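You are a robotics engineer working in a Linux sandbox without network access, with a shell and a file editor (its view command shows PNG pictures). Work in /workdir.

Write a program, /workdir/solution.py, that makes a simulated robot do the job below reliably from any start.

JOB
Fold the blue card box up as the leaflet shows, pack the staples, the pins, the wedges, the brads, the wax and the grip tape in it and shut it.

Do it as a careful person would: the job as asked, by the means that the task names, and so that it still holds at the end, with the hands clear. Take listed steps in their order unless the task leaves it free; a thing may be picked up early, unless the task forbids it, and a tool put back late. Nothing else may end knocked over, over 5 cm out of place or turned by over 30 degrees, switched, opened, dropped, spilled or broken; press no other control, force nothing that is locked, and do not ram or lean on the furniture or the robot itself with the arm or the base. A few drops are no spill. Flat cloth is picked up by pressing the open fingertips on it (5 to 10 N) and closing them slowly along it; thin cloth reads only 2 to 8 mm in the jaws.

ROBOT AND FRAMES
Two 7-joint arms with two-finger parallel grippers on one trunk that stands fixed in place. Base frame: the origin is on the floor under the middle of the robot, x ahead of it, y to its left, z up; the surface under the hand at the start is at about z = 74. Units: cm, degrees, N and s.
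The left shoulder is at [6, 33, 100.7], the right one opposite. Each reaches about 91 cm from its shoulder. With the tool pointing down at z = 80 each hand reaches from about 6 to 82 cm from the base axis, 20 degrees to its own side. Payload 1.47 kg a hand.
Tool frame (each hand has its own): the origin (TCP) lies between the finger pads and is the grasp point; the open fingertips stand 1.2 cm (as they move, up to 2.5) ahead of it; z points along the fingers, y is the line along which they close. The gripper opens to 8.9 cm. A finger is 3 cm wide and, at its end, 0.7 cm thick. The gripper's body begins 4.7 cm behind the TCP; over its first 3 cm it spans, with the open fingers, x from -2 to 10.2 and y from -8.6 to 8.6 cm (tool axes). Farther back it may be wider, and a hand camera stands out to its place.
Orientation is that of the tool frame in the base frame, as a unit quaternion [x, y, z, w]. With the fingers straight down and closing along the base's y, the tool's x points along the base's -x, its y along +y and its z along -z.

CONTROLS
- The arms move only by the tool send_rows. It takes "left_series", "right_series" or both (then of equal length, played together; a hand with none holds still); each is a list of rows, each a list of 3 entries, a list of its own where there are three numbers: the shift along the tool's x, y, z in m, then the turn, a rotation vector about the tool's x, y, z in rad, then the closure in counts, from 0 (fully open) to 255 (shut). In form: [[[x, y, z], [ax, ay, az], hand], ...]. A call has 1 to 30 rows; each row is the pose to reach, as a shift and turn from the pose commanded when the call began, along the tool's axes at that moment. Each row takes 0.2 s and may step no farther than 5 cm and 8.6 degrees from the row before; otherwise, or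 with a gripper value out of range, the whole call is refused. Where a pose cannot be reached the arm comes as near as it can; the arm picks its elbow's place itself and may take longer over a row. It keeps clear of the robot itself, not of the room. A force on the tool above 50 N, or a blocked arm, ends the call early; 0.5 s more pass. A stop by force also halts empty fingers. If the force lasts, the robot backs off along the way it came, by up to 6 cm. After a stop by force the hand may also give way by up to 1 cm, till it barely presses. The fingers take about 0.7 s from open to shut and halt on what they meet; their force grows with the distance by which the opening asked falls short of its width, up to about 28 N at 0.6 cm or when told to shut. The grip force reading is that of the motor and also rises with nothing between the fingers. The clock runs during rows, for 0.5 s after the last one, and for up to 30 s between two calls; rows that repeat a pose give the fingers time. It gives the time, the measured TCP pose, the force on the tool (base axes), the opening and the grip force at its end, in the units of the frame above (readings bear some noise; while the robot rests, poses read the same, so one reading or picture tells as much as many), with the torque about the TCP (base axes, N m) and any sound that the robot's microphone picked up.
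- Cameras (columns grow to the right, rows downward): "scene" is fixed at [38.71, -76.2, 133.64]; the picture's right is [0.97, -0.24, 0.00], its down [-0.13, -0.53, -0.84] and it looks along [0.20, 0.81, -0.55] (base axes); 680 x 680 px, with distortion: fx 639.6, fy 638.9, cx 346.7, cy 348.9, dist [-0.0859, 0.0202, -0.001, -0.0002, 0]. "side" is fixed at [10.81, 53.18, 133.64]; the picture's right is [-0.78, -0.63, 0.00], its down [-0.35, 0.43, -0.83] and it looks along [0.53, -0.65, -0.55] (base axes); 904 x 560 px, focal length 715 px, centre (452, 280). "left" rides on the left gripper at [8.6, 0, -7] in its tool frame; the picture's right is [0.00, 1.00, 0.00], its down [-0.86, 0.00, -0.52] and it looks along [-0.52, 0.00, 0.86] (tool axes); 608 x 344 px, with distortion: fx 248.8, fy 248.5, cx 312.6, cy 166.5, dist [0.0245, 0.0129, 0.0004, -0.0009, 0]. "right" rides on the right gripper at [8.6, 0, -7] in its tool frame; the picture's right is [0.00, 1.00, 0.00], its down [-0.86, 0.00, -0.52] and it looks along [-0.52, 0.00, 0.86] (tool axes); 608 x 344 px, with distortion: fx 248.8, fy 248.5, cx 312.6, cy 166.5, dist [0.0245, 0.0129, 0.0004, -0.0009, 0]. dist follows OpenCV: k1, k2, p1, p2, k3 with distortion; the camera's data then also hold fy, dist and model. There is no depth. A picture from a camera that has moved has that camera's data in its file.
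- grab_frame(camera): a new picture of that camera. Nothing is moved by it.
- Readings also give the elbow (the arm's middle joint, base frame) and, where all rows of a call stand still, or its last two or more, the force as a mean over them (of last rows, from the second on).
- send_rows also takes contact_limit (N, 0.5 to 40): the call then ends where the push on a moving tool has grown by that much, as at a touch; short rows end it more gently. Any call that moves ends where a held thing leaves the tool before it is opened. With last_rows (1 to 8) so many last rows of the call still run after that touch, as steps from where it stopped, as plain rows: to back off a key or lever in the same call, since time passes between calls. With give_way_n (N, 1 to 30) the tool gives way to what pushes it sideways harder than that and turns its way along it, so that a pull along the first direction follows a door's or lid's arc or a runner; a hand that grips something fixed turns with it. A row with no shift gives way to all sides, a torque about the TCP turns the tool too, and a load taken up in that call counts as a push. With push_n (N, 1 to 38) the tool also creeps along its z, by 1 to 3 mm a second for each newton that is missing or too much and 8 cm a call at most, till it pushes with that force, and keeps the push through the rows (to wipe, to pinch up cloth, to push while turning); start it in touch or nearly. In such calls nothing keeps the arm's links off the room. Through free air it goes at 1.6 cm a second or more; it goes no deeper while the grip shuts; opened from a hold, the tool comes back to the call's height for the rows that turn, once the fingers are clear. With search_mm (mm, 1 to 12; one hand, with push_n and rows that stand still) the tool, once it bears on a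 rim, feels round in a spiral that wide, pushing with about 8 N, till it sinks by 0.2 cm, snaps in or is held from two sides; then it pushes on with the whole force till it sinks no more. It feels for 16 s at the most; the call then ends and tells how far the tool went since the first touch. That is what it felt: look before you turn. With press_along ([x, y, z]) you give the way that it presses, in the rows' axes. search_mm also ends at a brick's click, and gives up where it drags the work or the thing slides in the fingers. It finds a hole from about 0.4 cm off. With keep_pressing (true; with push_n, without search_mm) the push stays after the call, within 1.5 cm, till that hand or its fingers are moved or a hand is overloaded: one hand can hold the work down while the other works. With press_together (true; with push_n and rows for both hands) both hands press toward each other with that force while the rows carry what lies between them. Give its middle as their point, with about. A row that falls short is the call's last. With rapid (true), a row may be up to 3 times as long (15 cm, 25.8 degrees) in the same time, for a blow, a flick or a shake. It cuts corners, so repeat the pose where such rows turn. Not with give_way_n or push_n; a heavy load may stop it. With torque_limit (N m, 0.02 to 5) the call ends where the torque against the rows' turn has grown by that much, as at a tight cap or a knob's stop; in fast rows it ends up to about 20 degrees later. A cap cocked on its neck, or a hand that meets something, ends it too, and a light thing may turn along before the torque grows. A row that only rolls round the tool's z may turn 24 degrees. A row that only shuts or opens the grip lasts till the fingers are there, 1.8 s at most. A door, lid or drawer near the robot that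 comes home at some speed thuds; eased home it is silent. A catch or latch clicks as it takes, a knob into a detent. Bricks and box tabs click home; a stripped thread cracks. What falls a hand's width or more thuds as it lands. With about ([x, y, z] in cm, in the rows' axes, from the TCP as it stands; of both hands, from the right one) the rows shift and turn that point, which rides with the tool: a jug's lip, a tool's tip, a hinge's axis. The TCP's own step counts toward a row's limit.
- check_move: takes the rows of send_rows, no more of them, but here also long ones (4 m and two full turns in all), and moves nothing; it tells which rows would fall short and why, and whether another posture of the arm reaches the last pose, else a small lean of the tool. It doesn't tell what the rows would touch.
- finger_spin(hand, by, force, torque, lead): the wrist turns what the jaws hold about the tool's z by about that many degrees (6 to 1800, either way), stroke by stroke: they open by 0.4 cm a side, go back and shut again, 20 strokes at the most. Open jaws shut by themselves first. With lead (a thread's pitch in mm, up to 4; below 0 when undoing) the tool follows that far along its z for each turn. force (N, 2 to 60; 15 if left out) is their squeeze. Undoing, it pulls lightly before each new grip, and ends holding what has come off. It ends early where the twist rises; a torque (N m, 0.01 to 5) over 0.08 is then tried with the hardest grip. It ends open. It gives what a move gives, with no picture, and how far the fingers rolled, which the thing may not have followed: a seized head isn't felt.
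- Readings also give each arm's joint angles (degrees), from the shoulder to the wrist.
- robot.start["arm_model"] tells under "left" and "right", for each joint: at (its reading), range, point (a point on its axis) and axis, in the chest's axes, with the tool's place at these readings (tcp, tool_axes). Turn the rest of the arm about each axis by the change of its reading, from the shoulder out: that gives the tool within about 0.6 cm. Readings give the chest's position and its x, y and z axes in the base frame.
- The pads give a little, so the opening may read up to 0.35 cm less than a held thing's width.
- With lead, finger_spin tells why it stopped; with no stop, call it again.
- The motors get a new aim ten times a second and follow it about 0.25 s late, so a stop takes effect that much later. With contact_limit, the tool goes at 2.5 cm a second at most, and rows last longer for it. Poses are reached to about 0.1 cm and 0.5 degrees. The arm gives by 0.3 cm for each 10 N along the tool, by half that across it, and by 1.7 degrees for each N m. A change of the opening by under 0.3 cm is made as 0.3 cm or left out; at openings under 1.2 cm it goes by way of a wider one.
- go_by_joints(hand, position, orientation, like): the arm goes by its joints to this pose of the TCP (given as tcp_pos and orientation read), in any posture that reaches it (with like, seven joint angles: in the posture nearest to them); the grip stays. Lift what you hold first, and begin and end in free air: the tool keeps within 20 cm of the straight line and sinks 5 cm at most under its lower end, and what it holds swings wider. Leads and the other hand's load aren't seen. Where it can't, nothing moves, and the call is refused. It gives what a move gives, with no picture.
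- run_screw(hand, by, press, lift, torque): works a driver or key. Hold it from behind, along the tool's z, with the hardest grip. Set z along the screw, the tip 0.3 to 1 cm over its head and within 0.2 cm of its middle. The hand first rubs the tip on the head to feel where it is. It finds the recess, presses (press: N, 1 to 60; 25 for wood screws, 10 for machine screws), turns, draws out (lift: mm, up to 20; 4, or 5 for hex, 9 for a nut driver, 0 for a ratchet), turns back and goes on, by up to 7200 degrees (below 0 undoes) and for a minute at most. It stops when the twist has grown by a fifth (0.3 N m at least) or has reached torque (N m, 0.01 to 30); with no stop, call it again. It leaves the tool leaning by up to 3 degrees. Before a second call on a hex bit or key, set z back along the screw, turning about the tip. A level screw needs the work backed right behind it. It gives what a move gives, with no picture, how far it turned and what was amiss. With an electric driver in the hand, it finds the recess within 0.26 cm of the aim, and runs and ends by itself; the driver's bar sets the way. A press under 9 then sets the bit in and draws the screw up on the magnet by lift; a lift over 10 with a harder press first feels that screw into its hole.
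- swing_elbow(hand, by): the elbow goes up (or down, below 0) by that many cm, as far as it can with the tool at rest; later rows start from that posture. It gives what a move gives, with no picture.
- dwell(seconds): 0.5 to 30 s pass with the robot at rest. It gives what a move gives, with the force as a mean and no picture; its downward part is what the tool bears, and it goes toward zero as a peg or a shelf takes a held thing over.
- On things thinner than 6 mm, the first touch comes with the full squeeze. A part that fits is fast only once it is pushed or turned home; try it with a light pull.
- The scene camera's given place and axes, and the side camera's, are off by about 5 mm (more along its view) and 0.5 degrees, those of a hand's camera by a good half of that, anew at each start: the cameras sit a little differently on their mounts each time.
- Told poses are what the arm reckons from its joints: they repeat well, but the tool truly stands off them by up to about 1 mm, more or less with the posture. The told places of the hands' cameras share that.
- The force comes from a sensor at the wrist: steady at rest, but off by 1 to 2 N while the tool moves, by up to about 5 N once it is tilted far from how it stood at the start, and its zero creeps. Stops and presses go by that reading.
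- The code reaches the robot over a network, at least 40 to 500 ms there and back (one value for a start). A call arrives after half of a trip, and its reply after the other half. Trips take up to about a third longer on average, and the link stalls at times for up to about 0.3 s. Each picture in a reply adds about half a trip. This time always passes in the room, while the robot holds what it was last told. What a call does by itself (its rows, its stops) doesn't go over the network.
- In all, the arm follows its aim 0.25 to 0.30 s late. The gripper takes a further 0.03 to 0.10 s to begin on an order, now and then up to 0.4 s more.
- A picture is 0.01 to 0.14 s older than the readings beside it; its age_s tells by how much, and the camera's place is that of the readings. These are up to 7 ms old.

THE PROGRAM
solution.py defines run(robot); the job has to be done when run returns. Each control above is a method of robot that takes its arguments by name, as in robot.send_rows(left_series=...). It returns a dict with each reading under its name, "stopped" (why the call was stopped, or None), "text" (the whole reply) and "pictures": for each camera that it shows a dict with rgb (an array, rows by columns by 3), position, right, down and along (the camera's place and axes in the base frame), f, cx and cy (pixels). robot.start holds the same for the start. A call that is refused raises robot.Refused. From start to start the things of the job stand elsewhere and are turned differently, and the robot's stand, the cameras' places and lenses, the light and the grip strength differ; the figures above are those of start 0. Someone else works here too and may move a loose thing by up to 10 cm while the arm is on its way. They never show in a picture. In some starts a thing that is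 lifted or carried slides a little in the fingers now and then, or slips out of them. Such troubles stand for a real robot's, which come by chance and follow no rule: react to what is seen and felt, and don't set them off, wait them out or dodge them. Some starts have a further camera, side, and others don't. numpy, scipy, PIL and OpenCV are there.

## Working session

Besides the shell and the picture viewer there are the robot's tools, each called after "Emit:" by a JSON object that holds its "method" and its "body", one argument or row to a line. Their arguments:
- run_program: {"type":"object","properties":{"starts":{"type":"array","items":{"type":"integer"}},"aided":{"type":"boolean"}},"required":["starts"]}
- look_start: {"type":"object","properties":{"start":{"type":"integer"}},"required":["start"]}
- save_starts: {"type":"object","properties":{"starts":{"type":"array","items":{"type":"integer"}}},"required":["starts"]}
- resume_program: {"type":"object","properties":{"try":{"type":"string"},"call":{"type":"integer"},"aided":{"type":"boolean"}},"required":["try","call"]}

Start 0 reads:
time: 0.0
left_tcp_pos: [48.84, 11.44, 102.17]
left_orientation: [0.0, 1.0, 0.0, 0.0]
left_contact_force: [0.0, 0.0, 0.0]
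left_torque: [0.0, 0.0, 0.0]
left_gripper_width: 8.89
left_finger_force: 0.1
left_joint angles: [22.9, 0.3, 3.9, 107.5, 0.0, 72.2, -153.2]
left_elbow: [10.8, 30.62, 129.99]
right_tcp_pos: [39.08, -24.75, 107.5]
right_orientation: [0.0, 1.0, 0.001, 0.0]
right_contact_force: [0.0, 0.0, 0.0]
right_torque: [0.0, 0.0, 0.0]
right_gripper_width: 8.89
right_finger_force: 0.0
right_joint angles: [75.3, -41.2, -42.2, 123.1, -26.2, 89.8, -138.9]
right_elbow: [5.28, -49.7, 125.3]
chest position: [0.0, -0.01, 100.71]
chest axes: [[1.0, 0.0004, 0.0], [-0.0004, 1.0, 0.0], [0.0, 0.0, 1.0]]
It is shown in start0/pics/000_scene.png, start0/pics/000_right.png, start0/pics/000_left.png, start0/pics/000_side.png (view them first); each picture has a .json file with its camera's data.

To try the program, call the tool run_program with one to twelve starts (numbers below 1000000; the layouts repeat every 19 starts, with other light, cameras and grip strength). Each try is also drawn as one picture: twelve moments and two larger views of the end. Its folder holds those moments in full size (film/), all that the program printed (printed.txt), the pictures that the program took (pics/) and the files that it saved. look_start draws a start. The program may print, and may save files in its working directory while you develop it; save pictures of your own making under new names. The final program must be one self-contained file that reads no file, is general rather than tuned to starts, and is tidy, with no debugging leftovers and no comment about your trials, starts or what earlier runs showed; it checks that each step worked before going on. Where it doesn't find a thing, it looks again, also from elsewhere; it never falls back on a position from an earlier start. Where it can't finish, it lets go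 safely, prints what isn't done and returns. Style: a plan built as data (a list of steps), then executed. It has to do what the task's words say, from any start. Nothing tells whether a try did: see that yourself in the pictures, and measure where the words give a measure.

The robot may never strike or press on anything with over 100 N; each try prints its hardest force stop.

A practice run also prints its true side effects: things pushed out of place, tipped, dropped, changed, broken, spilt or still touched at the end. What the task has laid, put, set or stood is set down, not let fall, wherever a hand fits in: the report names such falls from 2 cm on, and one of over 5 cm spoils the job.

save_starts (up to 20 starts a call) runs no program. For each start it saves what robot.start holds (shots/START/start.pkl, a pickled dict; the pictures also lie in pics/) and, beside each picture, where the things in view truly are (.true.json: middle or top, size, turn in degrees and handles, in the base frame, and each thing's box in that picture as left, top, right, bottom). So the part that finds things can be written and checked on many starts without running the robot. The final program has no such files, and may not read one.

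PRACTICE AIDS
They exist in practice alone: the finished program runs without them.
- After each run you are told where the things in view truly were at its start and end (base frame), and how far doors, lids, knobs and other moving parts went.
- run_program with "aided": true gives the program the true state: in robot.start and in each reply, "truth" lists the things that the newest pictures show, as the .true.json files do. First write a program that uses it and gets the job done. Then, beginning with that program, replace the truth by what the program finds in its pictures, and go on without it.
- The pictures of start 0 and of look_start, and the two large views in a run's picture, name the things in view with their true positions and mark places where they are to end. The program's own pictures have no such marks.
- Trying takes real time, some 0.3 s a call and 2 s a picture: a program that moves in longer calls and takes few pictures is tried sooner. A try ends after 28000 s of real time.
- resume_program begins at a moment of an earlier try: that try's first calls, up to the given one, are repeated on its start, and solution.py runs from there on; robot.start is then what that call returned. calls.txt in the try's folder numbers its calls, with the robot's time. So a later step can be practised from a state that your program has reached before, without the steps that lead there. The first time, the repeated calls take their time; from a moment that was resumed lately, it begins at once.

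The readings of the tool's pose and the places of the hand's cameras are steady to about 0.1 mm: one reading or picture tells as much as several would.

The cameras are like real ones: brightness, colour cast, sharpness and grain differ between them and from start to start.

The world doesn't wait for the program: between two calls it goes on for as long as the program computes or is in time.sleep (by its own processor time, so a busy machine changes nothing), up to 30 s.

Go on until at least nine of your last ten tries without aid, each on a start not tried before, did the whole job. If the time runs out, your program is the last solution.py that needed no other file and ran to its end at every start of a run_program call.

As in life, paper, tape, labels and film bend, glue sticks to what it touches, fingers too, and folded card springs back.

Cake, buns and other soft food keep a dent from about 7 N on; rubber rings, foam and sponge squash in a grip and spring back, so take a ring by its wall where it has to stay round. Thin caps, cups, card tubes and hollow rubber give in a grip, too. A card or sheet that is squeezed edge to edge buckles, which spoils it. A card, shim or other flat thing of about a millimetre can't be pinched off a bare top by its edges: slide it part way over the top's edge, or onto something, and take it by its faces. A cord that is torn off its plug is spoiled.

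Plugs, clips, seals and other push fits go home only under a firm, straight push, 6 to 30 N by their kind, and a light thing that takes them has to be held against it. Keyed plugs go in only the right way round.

```bash
cd /workdir; ls -laR . | head -50; nproc; free -g; python3 -c "import sys; print(sys.version)"; pip list 2>/dev/null | head -50
```

```text
.:
total 16
drwxr-xr-x  4 agent agent 4096 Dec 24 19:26 .
drwxr-xr-x 22 root  root  4096 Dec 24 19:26 ..
drwxr-xr-x  2 agent agent 4096 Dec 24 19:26 pics
drwxr-xr-x  3 agent agent 4096 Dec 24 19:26 start0

./pics:
total 8
drwxr-xr-x 2 agent agent 4096 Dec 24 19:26 .
drwxr-xr-x 4 agent agent 4096 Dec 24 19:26 ..

./start0:
total 12
drwxr-xr-x 3 agent agent 4096 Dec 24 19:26 .
drwxr-xr-x 4 agent agent 4096 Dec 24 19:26 ..
drwxr-xr-x 2 agent agent 4096 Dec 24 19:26 pics

./start0/pics:
total 1956
drwxr-xr-x 2 agent agent   4096 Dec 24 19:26 .
drwxr-xr-x 3 agent agent   4096 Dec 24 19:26 ..
-rw-r--r-- 1 agent agent    271 Jan  1  1970 000_left.json
-rw-r--r-- 1 agent agent 317790 Jan  1  1970 000_left.png
-rw-r--r-- 1 agent agent    271 Jan  1  1970 000_right.json
-rw-r--r-- 1 agent agent 311202 Jan  1  1970 000_right.png
-rw-r--r-- 1 agent agent    273 Jan  1  1970 000_scene.json
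-rw-r--r-- 1 agent agent 612952 Jan  1  1970 000_scene.png
-rw-r--r-- 1 agent agent    196 Jan  1  1970 000_side.json
-rw-r--r-- 1 agent agent 729361 Jan  1  1970 000_side.png
2
               total        used        free      shared  buff/cache   available
Mem:               3           0           3           0           0           3
Swap:              0           0           0
3.13.15 (main, Aug  5 2026, 12:25:43) [GCC 15.3.0]
```

View /workdir/start0/pics/000_scene.png

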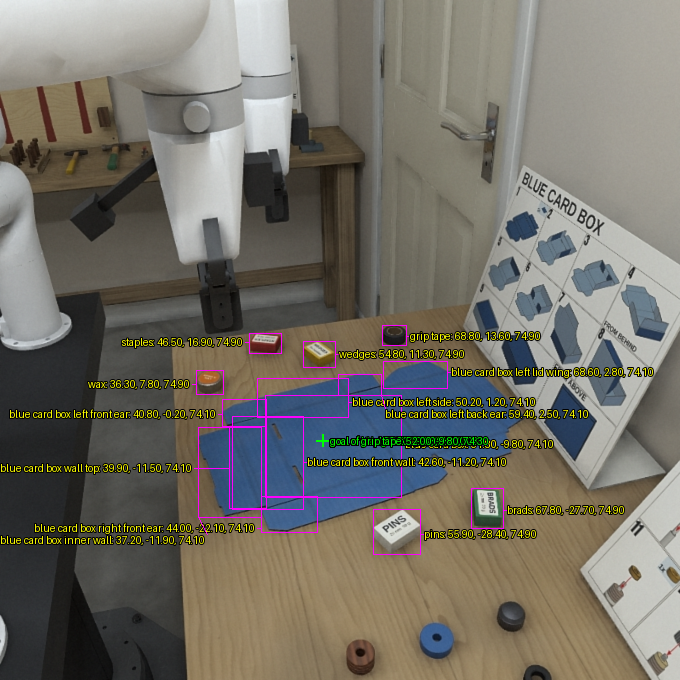

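View /workdir/start0/pics/000_right.png

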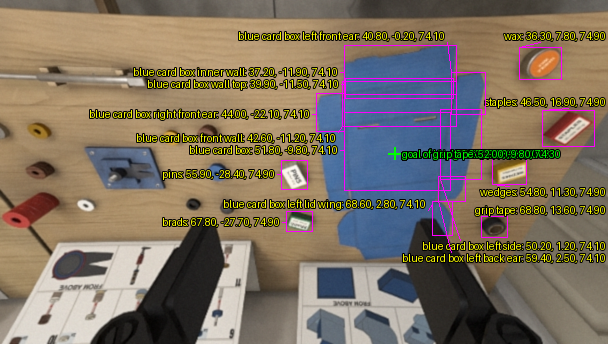

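View /workdir/start0/pics/000_left.png

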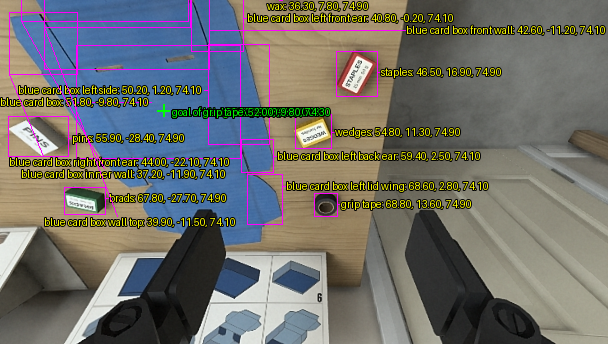

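View /workdir/start0/pics/000_side.png

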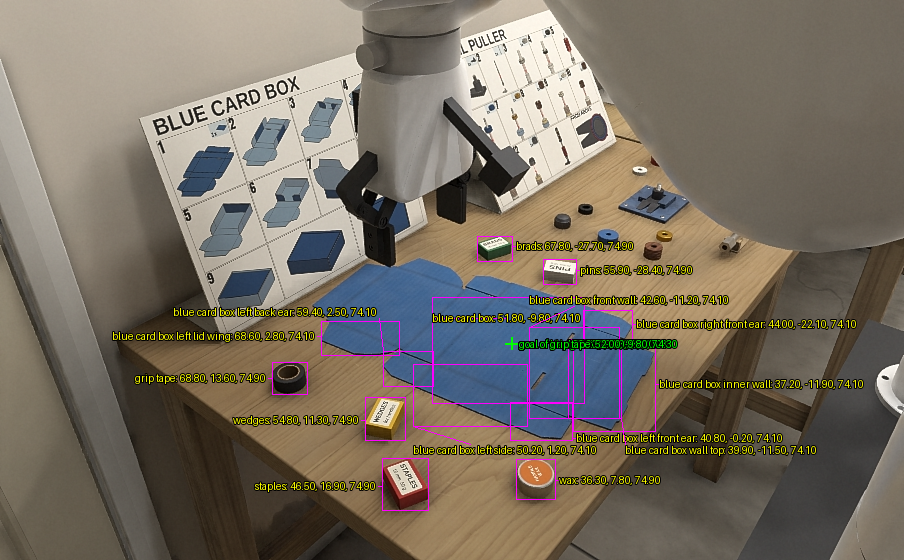

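Emit:
{"method": "save_starts", "body": {
  "starts": [0,1,2,3,4,5,6,7,8,9,10,11,12,13,14,15,16,17,18]
}}

```text
shots/0: start.pkl, pics/000_scene.true.json, pics/000_right.true.json, pics/000_left.true.json, pics/000_side.true.json
shots/1: start.pkl, pics/000_scene.true.json, pics/000_right.true.json, pics/000_left.true.json, pics/000_side.true.json
shots/2: start.pkl, pics/000_scene.true.json, pics/000_right.true.json, pics/000_left.true.json, pics/000_side.true.json
shots/3: start.pkl, pics/000_scene.true.json, pics/000_right.true.json, pics/000_left.true.json, pics/000_side.true.json
shots/4: start.pkl, pics/000_scene.true.json, pics/000_right.true.json, pics/000_left.true.json, pics/000_side.true.json
shots/5: start.pkl, pics/000_scene.true.json, pics/000_right.true.json, pics/000_left.true.json, pics/000_side.true.json
shots/6: start.pkl, pics/000_scene.true.json, pics/000_right.true.json, pics/000_left.true.json, pics/000_side.true.json
shots/7: start.pkl, pics/000_scene.true.json, pics/000_right.true.json, pics/000_left.true.json, pics/000_side.true.json
shots/8: start.pkl, pics/000_scene.true.json, pics/000_right.true.json, pics/000_left.true.json, pics/000_side.true.json
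shots/9: start.pkl, pics/000_scene.true.json, pics/000_right.true.json, pics/000_left.true.json, pics/000_side.true.json
shots/10: start.pkl, pics/000_scene.true.json, pics/000_right.true.json, pics/000_left.true.json, pics/000_side.true.json
shots/11: start.pkl, pics/000_scene.true.json, pics/000_right.true.json, pics/000_left.true.json, pics/000_side.true.json
shots/12: start.pkl, pics/000_scene.true.json, pics/000_right.true.json, pics/000_left.true.json, pics/000_side.true.json
shots/13: start.pkl, pics/000_scene.true.json, pics/000_right.true.json, pics/000_left.true.json, pics/000_side.true.json
shots/14: start.pkl, pics/000_scene.true.json, pics/000_right.true.json, pics/000_left.true.json, pics/000_side.true.json
shots/15: start.pkl, pics/000_scene.true.json, pics/000_right.true.json, pics/000_left.true.json, pics/000_side.true.json
shots/16: start.pkl, pics/000_scene.true.json, pics/000_right.true.json, pics/000_left.true.json, pics/000_side.true.json
shots/17: start.pkl, pics/000_scene.true.json, pics/000_right.true.json, pics/000_left.true.json, pics/000_side.true.json
shots/18: start.pkl, pics/000_scene.true.json, pics/000_right.true.json, pics/000_left.true.json, pics/000_side.true.json
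```

```bash
cd /workdir; cat start0/pics/*.json; python3 -c "
import numpy, scipy, cv2, PIL
print(numpy.__version__, scipy.__version__, cv2.__version__, PIL.__version__)
"; python3 -c "import matplotlib" ; python3 -c "import mujoco"; ls -R shots | head -40
```

```text
{"position": [40.23, 11.43, 109.29], "right": [0.0003, 1.0, 0.0006], "down": [0.8556, -0.0006, 0.5176], "along": [0.5176, 0.0003, -0.8556], "f": 248.8, "cx": 312.6, "cy": 166.5, "fy": 248.5, "dist": [0.0245, 0.0129, 0.0004, -0.0009, 0], "model": "radial", "age_s": 0.042}{"position": [30.53, -24.87, 114.5], "right": [0.0003, 1.0, 0.0012], "down": [0.8554, -0.0009, 0.5181], "along": [0.5181, 0.0008, -0.8554], "f": 248.8, "cx": 312.6, "cy": 166.5, "fy": 248.5, "dist": [0.0245, 0.0129, 0.0004, -0.0009, 0], "model": "radial", "age_s": 0.036}{"position": [38.71, -76.2, 133.64], "right": [0.9696, -0.2446, 0.0], "down": [-0.134, -0.5314, -0.8365], "along": [0.2046, 0.8111, -0.548], "f": 639.6, "cx": 346.7, "cy": 348.9, "fy": 638.9, "dist": [-0.0859, 0.0202, -0.001, -0.0002, 0], "model": "radial", "age_s": 0.063}{"position": [10.81, 53.18, 133.64], "right": [-0.776, -0.6307, 0.0], "down": [-0.3473, 0.4273, -0.8347], "along": [0.5265, -0.6478, -0.5507], "f": 715.3, "cx": 452.0, "cy": 280.0, "age_s": 0.053}2.3.5 1.16.1 4.12.0 12.3.0
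shots:
0
1
10
11
12
13
14
15
16
17
18
2
3
4
5
6
7
8
9

shots/0:
pics
start.pkl

shots/0/pics:
000_left.json
000_left.png
000_left.true.json
000_right.json
000_right.png
000_right.true.json
000_scene.json
000_scene.png
000_scene.true.json
000_side.json
000_side.png
000_side.true.json

shots/1:Traceback (most recent call last):
  File "<string>", line 1, in <module>
    import matplotlib
ModuleNotFoundError: No module named 'matplotlib'
```

```bash
cd /workdir; cat shots/0/pics/000_scene.true.json; echo; cat shots/0/pics/000_side.true.json; echo; python3 -c "
import pickle
s=pickle.load(open('shots/0/start.pkl','rb'))
for k,v in s.items():
    if k=='pictures':
        for c,p in v.items(): print(c,{a:(b if a!='rgb' else b.shape) for a,b in p.items()})
    else: print(k,':',v)
"
```

```text
{"time_s": 0.0, "things": [{"name": "blue card box", "centre": [51.8, -9.8, 74.1], "size": [17.3, 13.8, 0.3], "yaw": -82.0, "tilt": 0, "foot_top_z": [74.0, 74.3], "box": [265, 395, 401, 497]}, {"name": "staples", "centre": [46.5, 16.9, 74.9], "size": [4.6, 3.2, 1.8], "yaw": 155.0, "tilt": 0, "foot_top_z": [74.0, 75.8], "box": [249, 333, 281, 353]}, {"name": "blue card box inside", "top": [52.0, -9.8, 74.3], "size": [14.6, 10.1], "yaw": -82.0}, {"name": "pins", "centre": [55.9, -28.4, 74.9], "size": [4.6, 3.2, 1.8], "yaw": 24.0, "tilt": 0, "foot_top_z": [74.0, 75.8], "box": [373, 509, 420, 554]}, {"name": "wedges", "centre": [54.8, 11.3, 74.9], "size": [4.6, 3.2, 1.8], "yaw": -66.0, "tilt": 0, "foot_top_z": [74.0, 75.8], "box": [303, 341, 335, 367]}, {"name": "brads", "centre": [67.8, -27.7, 74.9], "size": [4.6, 3.2, 1.8], "yaw": -109.0, "tilt": 0, "foot_top_z": [74.0, 75.8], "box": [471, 488, 503, 528]}, {"name": "wax", "centre": [36.3, 7.8, 74.9], "size": [4.0, 4.0, 1.8], "yaw": -33.0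, "tilt": 0, "foot_top_z": [74.0, 75.8], "box": [196, 370, 223, 394]}, {"name": "grip tape", "centre": [68.8, 13.6, 74.9], "size": [4.0, 4.0, 1.8], "yaw": -176.0, "tilt": 0, "foot_top_z": [74.0, 75.8], "box": [382, 325, 406, 345]}, {"name": "blue card box left side", "centre": [50.2, 1.2, 74.1], "moves": "turns", "axis": [0.99, 0.15, 0.0], "pivot": [50.6, -1.2, 74.1], "now": 0.0, "shut_open": [90.0, 0.0], "box": [257, 378, 348, 417]}, {"name": "blue card box left back ear", "centre": [59.4, 2.5, 74.1], "handles": [[61.6, 1.8, 74.1]], "moves": "turns", "axis": [0.15, -0.99, 0.0], "pivot": [56.7, 2.2, 74.1], "now": 0.0, "shut_open": [90.0, 0.0], "box": [338, 374, 381, 395]}, {"name": "blue card box left front ear", "centre": [40.8, -0.2, 74.1], "handles": [[38.7, -1.5, 74.1]], "moves": "turns", "axis": [-0.15, 0.99, 0.0], "pivot": [43.7, 0.3, 74.1], "now": -0.0, "shut_open": [90.0, 0.0], "box": [222, 399, 266, 426]}, {"name": "blue card box right front ear", "centre": [44.0, -22.1, 74.1], "handles": [[41.7, -22.0, 74.1]], "moves": "turns", "axis": [-0.15, 0.99, 0.0], "pivot": [46.9, -21.8, 74.1], "now": -0.0, "shut_open": [90.0, 0.0], "box": [261, 496, 317, 532]}, {"name": "blue card box left lid wing", "centre": [68.6, 2.8, 74.1], "handles": [[69.5, 4.3, 74.1]], "moves": "turns", "axis": [0.99, 0.15, 0.0], "pivot": [68.6, 0.9, 74.1], "now": 0.0, "shut_open": [90.0, 0.0], "box": [383, 361, 447, 388]}, {"name": "blue card box inner wall", "centre": [37.2, -11.9, 74.1], "handles": [[35.7, -12.2, 74.1]], "moves": "turns", "axis": [-0.15, 0.99, 0.0], "pivot": [39.6, -11.6, 74.1], "now": 0.0, "shut_open": [90.0, 0.0], "box": [198, 427, 261, 517]}, {"name": "blue card box wall top", "centre": [39.9, -11.5, 74.1], "moves": "turns", "axis": [-0.15, 0.99, 0.0], "pivot": [40.2, -11.5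, 74.1], "now": -0.0, "shut_open": [90.0, 0.0], "box": [229, 426, 266, 508]}, {"name": "blue card box front wall", "centre": [42.6, -11.2, 74.1], "moves": "turns", "axis": [-0.15, 0.99, 0.0], "pivot": [45.0, -10.8, 74.1], "now": -0.0, "shut_open": [90.0, 0.0], "box": [232, 416, 303, 509]}]}
{"time_s": 0.0, "things": [{"name": "blue card box", "centre": [51.8, -9.8, 74.1], "size": [17.3, 13.8, 0.3], "yaw": -82.0, "tilt": 0, "foot_top_z": [74.0, 74.3], "box": [432, 297, 584, 403]}, {"name": "staples", "centre": [46.5, 16.9, 74.9], "size": [4.6, 3.2, 1.8], "yaw": 155.0, "tilt": 0, "foot_top_z": [74.0, 75.8], "box": [382, 458, 428, 510]}, {"name": "blue card box inside", "top": [52.0, -9.8, 74.3], "size": [14.6, 10.1], "yaw": -82.0}, {"name": "pins", "centre": [55.9, -28.4, 74.9], "size": [4.6, 3.2, 1.8], "yaw": 24.0, "tilt": 0, "foot_top_z": [74.0, 75.8], "box": [543, 259, 576, 284]}, {"name": "wedges", "centre": [54.8, 11.3, 74.9], "size": [4.6, 3.2, 1.8], "yaw": -66.0, "tilt": 0, "foot_top_z": [74.0, 75.8], "box": [365, 397, 405, 440]}, {"name": "brads", "centre": [67.8, -27.7, 74.9], "size": [4.6, 3.2, 1.8], "yaw": -109.0, "tilt": 0, "foot_top_z": [74.0, 75.8], "box": [477, 236, 512, 261]}, {"name": "wax", "centre": [36.3, 7.8, 74.9], "size": [4.0, 4.0, 1.8], "yaw": -33.0, "tilt": 0, "foot_top_z": [74.0, 75.8], "box": [516, 459, 555, 499]}, {"name": "grip tape", "centre": [68.8, 13.6, 74.9], "size": [4.0, 4.0, 1.8], "yaw": -176.0, "tilt": 0, "foot_top_z": [74.0, 75.8], "box": [272, 362, 307, 394]}, {"name": "blue card box left side", "centre": [50.2, 1.2, 74.1], "moves": "turns", "axis": [0.99, 0.15, 0.0], "pivot": [50.6, -1.2, 74.1], "now": 0.0, "shut_open": [90.0, 0.0], "box": [413, 364, 527, 426]}, {"name": "blue card box left back ear", "centre": [59.4, 2.5, 74.1], "handles":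 [[61.6, 1.8, 74.1]], "moves": "turns", "axis": [0.15, -0.99, 0.0], "pivot": [56.7, 2.2, 74.1], "now": 0.0, "shut_open": [90.0, 0.0], "box": [383, 351, 433, 386]}, {"name": "blue card box left front ear", "centre": [40.8, -0.2, 74.1], "handles": [[38.7, -1.5, 74.1]], "moves": "turns", "axis": [-0.15, 0.99, 0.0], "pivot": [43.7, 0.3, 74.1], "now": -0.0, "shut_open": [90.0, 0.0], "box": [510, 402, 572, 440]}, {"name": "blue card box right front ear", "centre": [44.0, -22.1, 74.1], "handles": [[41.7, -22.0, 74.1]], "moves": "turns", "axis": [-0.15, 0.99, 0.0], "pivot": [46.9, -21.8, 74.1], "now": -0.0, "shut_open": [90.0, 0.0], "box": [583, 310, 632, 340]}, {"name": "blue card box left lid wing", "centre": [68.6, 2.8, 74.1], "handles": [[69.5, 4.3, 74.1]], "moves": "turns", "axis": [0.99, 0.15, 0.0], "pivot": [68.6, 0.9, 74.1], "now": 0.0, "shut_open": [90.0, 0.0], "box": [321, 321, 399, 355]}, {"name": "blue card box inner wall", "centre": [37.2, -11.9, 74.1], "handles": [[35.7, -12.2, 74.1]], "moves": "turns", "axis": [-0.15, 0.99, 0.0], "pivot": [39.6, -11.6, 74.1], "now": 0.0, "shut_open": [90.0, 0.0], "box": [573, 341, 655, 431]}, {"name": "blue card box wall top", "centre": [39.9, -11.5, 74.1], "moves": "turns", "axis": [-0.15, 0.99, 0.0], "pivot": [40.2, -11.5, 74.1], "now": -0.0, "shut_open": [90.0, 0.0], "box": [568, 339, 621, 418]}, {"name": "blue card box front wall", "centre": [42.6, -11.2, 74.1], "moves": "turns", "axis": [-0.15, 0.99, 0.0], "pivot": [45.0, -10.8, 74.1], "now": -0.0, "shut_open": [90.0, 0.0], "box": [529, 327, 619, 418]}]}
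stopped : None
text : time: 0.0
left_tcp_pos: [48.84, 11.44, 102.17]
left_orientation: [0.0, 1.0, 0.0, 0.0]
left_contact_force: [0.0, 0.0, 0.0]
left_torque: [0.0, 0.0, 0.0]
left_gripper_width: 8.89
left_finger_force: 0.1
left_joint angles: [22.9, 0.3, 3.9, 107.5, 0.0, 72.2, -153.2]
left_elbow: [10.8, 30.62, 129.99]
right_tcp_pos: [39.08, -24.75, 107.5]
right_orientation: [0.0, 1.0, 0.001, 0.0]
right_contact_force: [0.0, 0.0, 0.0]
right_torque: [0.0, 0.0, 0.0]
right_gripper_width: 8.89
right_finger_force: 0.0
right_joint angles: [75.3, -41.2, -42.2, 123.1, -26.2, 89.8, -138.9]
right_elbow: [5.28, -49.7, 125.3]
chest position: [0.0, -0.01, 100.71]
chest axes: [[1.0, 0.0004, 0.0], [-0.0004, 1.0, 0.0], [0.0, 0.0, 1.0]]
time : 0.0
left_tcp_pos : [48.84, 11.44, 102.17]
left_orientation : [0.0, 1.0, 0.0, 0.0]
left_contact_force : [0.0, 0.0, 0.0]
left_torque : [0.0, 0.0, 0.0]
left_gripper_width : 8.89
left_finger_force : 0.1
left_joint angles : [22.9, 0.3, 3.9, 107.5, 0.0, 72.2, -153.2]
left_elbow : [10.8, 30.62, 129.99]
right_tcp_pos : [39.08, -24.75, 107.5]
right_orientation : [0.0, 1.0, 0.001, 0.0]
right_contact_force : [0.0, 0.0, 0.0]
right_torque : [0.0, 0.0, 0.0]
right_gripper_width : 8.89
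right_finger_force : 0.0
right_joint angles : [75.3, -41.2, -42.2, 123.1, -26.2, 89.8, -138.9]
right_elbow : [5.28, -49.7, 125.3]
chest position : [0.0, -0.01, 100.71]
chest axes : [[1.0, 0.0004, 0.0], [-0.0004, 1.0, 0.0], [0.0, 0.0, 1.0]]
scene {'position': array([ 38.71, -76.2 , 133.64]), 'right': array([ 0.9696, -0.2446,  0.    ]), 'down': array([-0.134 , -0.5314, -0.8365]), 'along': array([ 0.2046,  0.8111, -0.548 ]), 'f': 639.6, 'cx': 346.7, 'cy': 348.9, 'fy': 638.9, 'dist': array([-0.0859,  0.0202, -0.001 , -0.0002,  0.    ]), 'model': 'radial', 'age_s': 0.063, 'rgb': (680, 680, 3)}
right {'position': array([ 30.53, -24.87, 114.5 ]), 'right': array([3.0e-04, 1.0e+00, 1.2e-03]), 'down': array([ 0.8554, -0.0009,  0.5181]), 'along': array([ 5.181e-01,  8.000e-04, -8.554e-01]), 'f': 248.8, 'cx': 312.6, 'cy': 166.5, 'fy': 248.5, 'dist': array([ 0.0245,  0.0129,  0.0004, -0.0009,  0.    ]), 'model': 'radial', 'age_s': 0.036, 'rgb': (344, 608, 3)}
left {'position': array([ 40.23,  11.43, 109.29]), 'right': array([3.e-04, 1.e+00, 6.e-04]), 'down': array([ 8.556e-01, -6.000e-04,  5.176e-01]), 'along': array([ 5.176e-01,  3.000e-04, -8.556e-01]), 'f': 248.8, 'cx': 312.6, 'cy': 166.5, 'fy': 248.5, 'dist': array([ 0.0245,  0.0129,  0.0004, -0.0009,  0.    ]), 'model': 'radial', 'age_s': 0.042, 'rgb': (344, 608, 3)}
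side {'position': array([ 10.81,  53.18, 133.64]), 'right': array([-0.776 , -0.6307,  0.    ]), 'down': array([-0.3473,  0.4273, -0.8347]), 'along': array([ 0.5265, -0.6478, -0.5507]), 'f': 715.3, 'cx': 452.0, 'cy': 280.0, 'age_s': 0.053, 'rgb': (560, 904, 3)}
arm_model : {'left': {'at': [22.86, 0.29, 3.92, 107.52, -0.03, 72.21, -153.2], 'range': [[-175.0, 175.0], [-116.0, 118.0], [-175.0, 175.0], [-3.0, 181.0], [-175.0, 175.0], [-95.0, 178.0], [-175.0, 175.0]], 'point': [[6.0, 33.0, 0.0], [6.0, 33.0, 0.0], [6.14, 32.94, 29.3], [10.83, 30.58, 29.27], [42.05, 14.82, 26.17], [42.05, 14.82, 26.17], [48.83, 11.39, 16.47]], 'axis': [[0.0, 0.0, -1.0], [0.3884, 0.9215, 0.0], [-0.0047, 0.002, -1.0], [0.4505, 0.8928, -0.0003], [-0.8499, 0.429, 0.3059], [0.4507, 0.8927, 0.0001], [0.0002, -0.0002, 1.0]], 'slides': [False, False, False, False, False, False, False], 'tcp': [48.83, 11.4, 1.49], 'tool_axes': [[-1.0, -0.0002, 0.0002], [-0.0002, 1.0, 0.0002], [-0.0002, 0.0002, -1.0]]}, 'right': {'at': [75.29, -41.16, -42.17, 123.11, -26.2, 89.78, -138.94], 'range': [[-175.0, 175.0], [-116.0, 118.0], [-175.0, 175.0], [-3.0, 181.0], [-175.0, 175.0], [-95.0, 178.0], [-175.0, 175.0]], 'point': [[6.0, -33.0, 0.0], [6.0, -33.0, 0.0], [1.1, -51.65, 22.06], [5.26, -49.71, 24.62], [33.34, -29.78, 31.48], [33.34, -29.78, 31.48], [39.08, -24.78, 21.79]], 'axis': [[0.0, 0.0, 1.0], [-0.9672, 0.2539, 0.0], [-0.1671, -0.6366, 0.7529], [-0.5885, 0.6771, 0.4419], [0.7539, 0.657, -0.0027], [-0.657, 0.7539, 0.0003], [0.0006, 0.001, -1.0]], 'slides': [False, False, False, False, False, False, False], 'tcp': [39.09, -24.76, 6.81], 'tool_axes': [[-1.0, -0.0002, -0.0006], [-0.0002, 1.0, 0.001], [0.0006, 0.001, -1.0]]}}
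```

```bash
cd /workdir; python3 -c "
from PIL import Image
ims=[Image.open(f'shots/{i}/pics/000_scene.png').resize((400,400)) for i in range(19)]
W=Image.new('RGB',(2000,1600))
for i,m in enumerate(ims): W.paste(m,((i%5)*400,(i//5)*400))
W.save('/tmp/all_scene.png')
"; python3 -c "import mujoco; print(mujoco.__version__)"
```

```text
3.10.0
```

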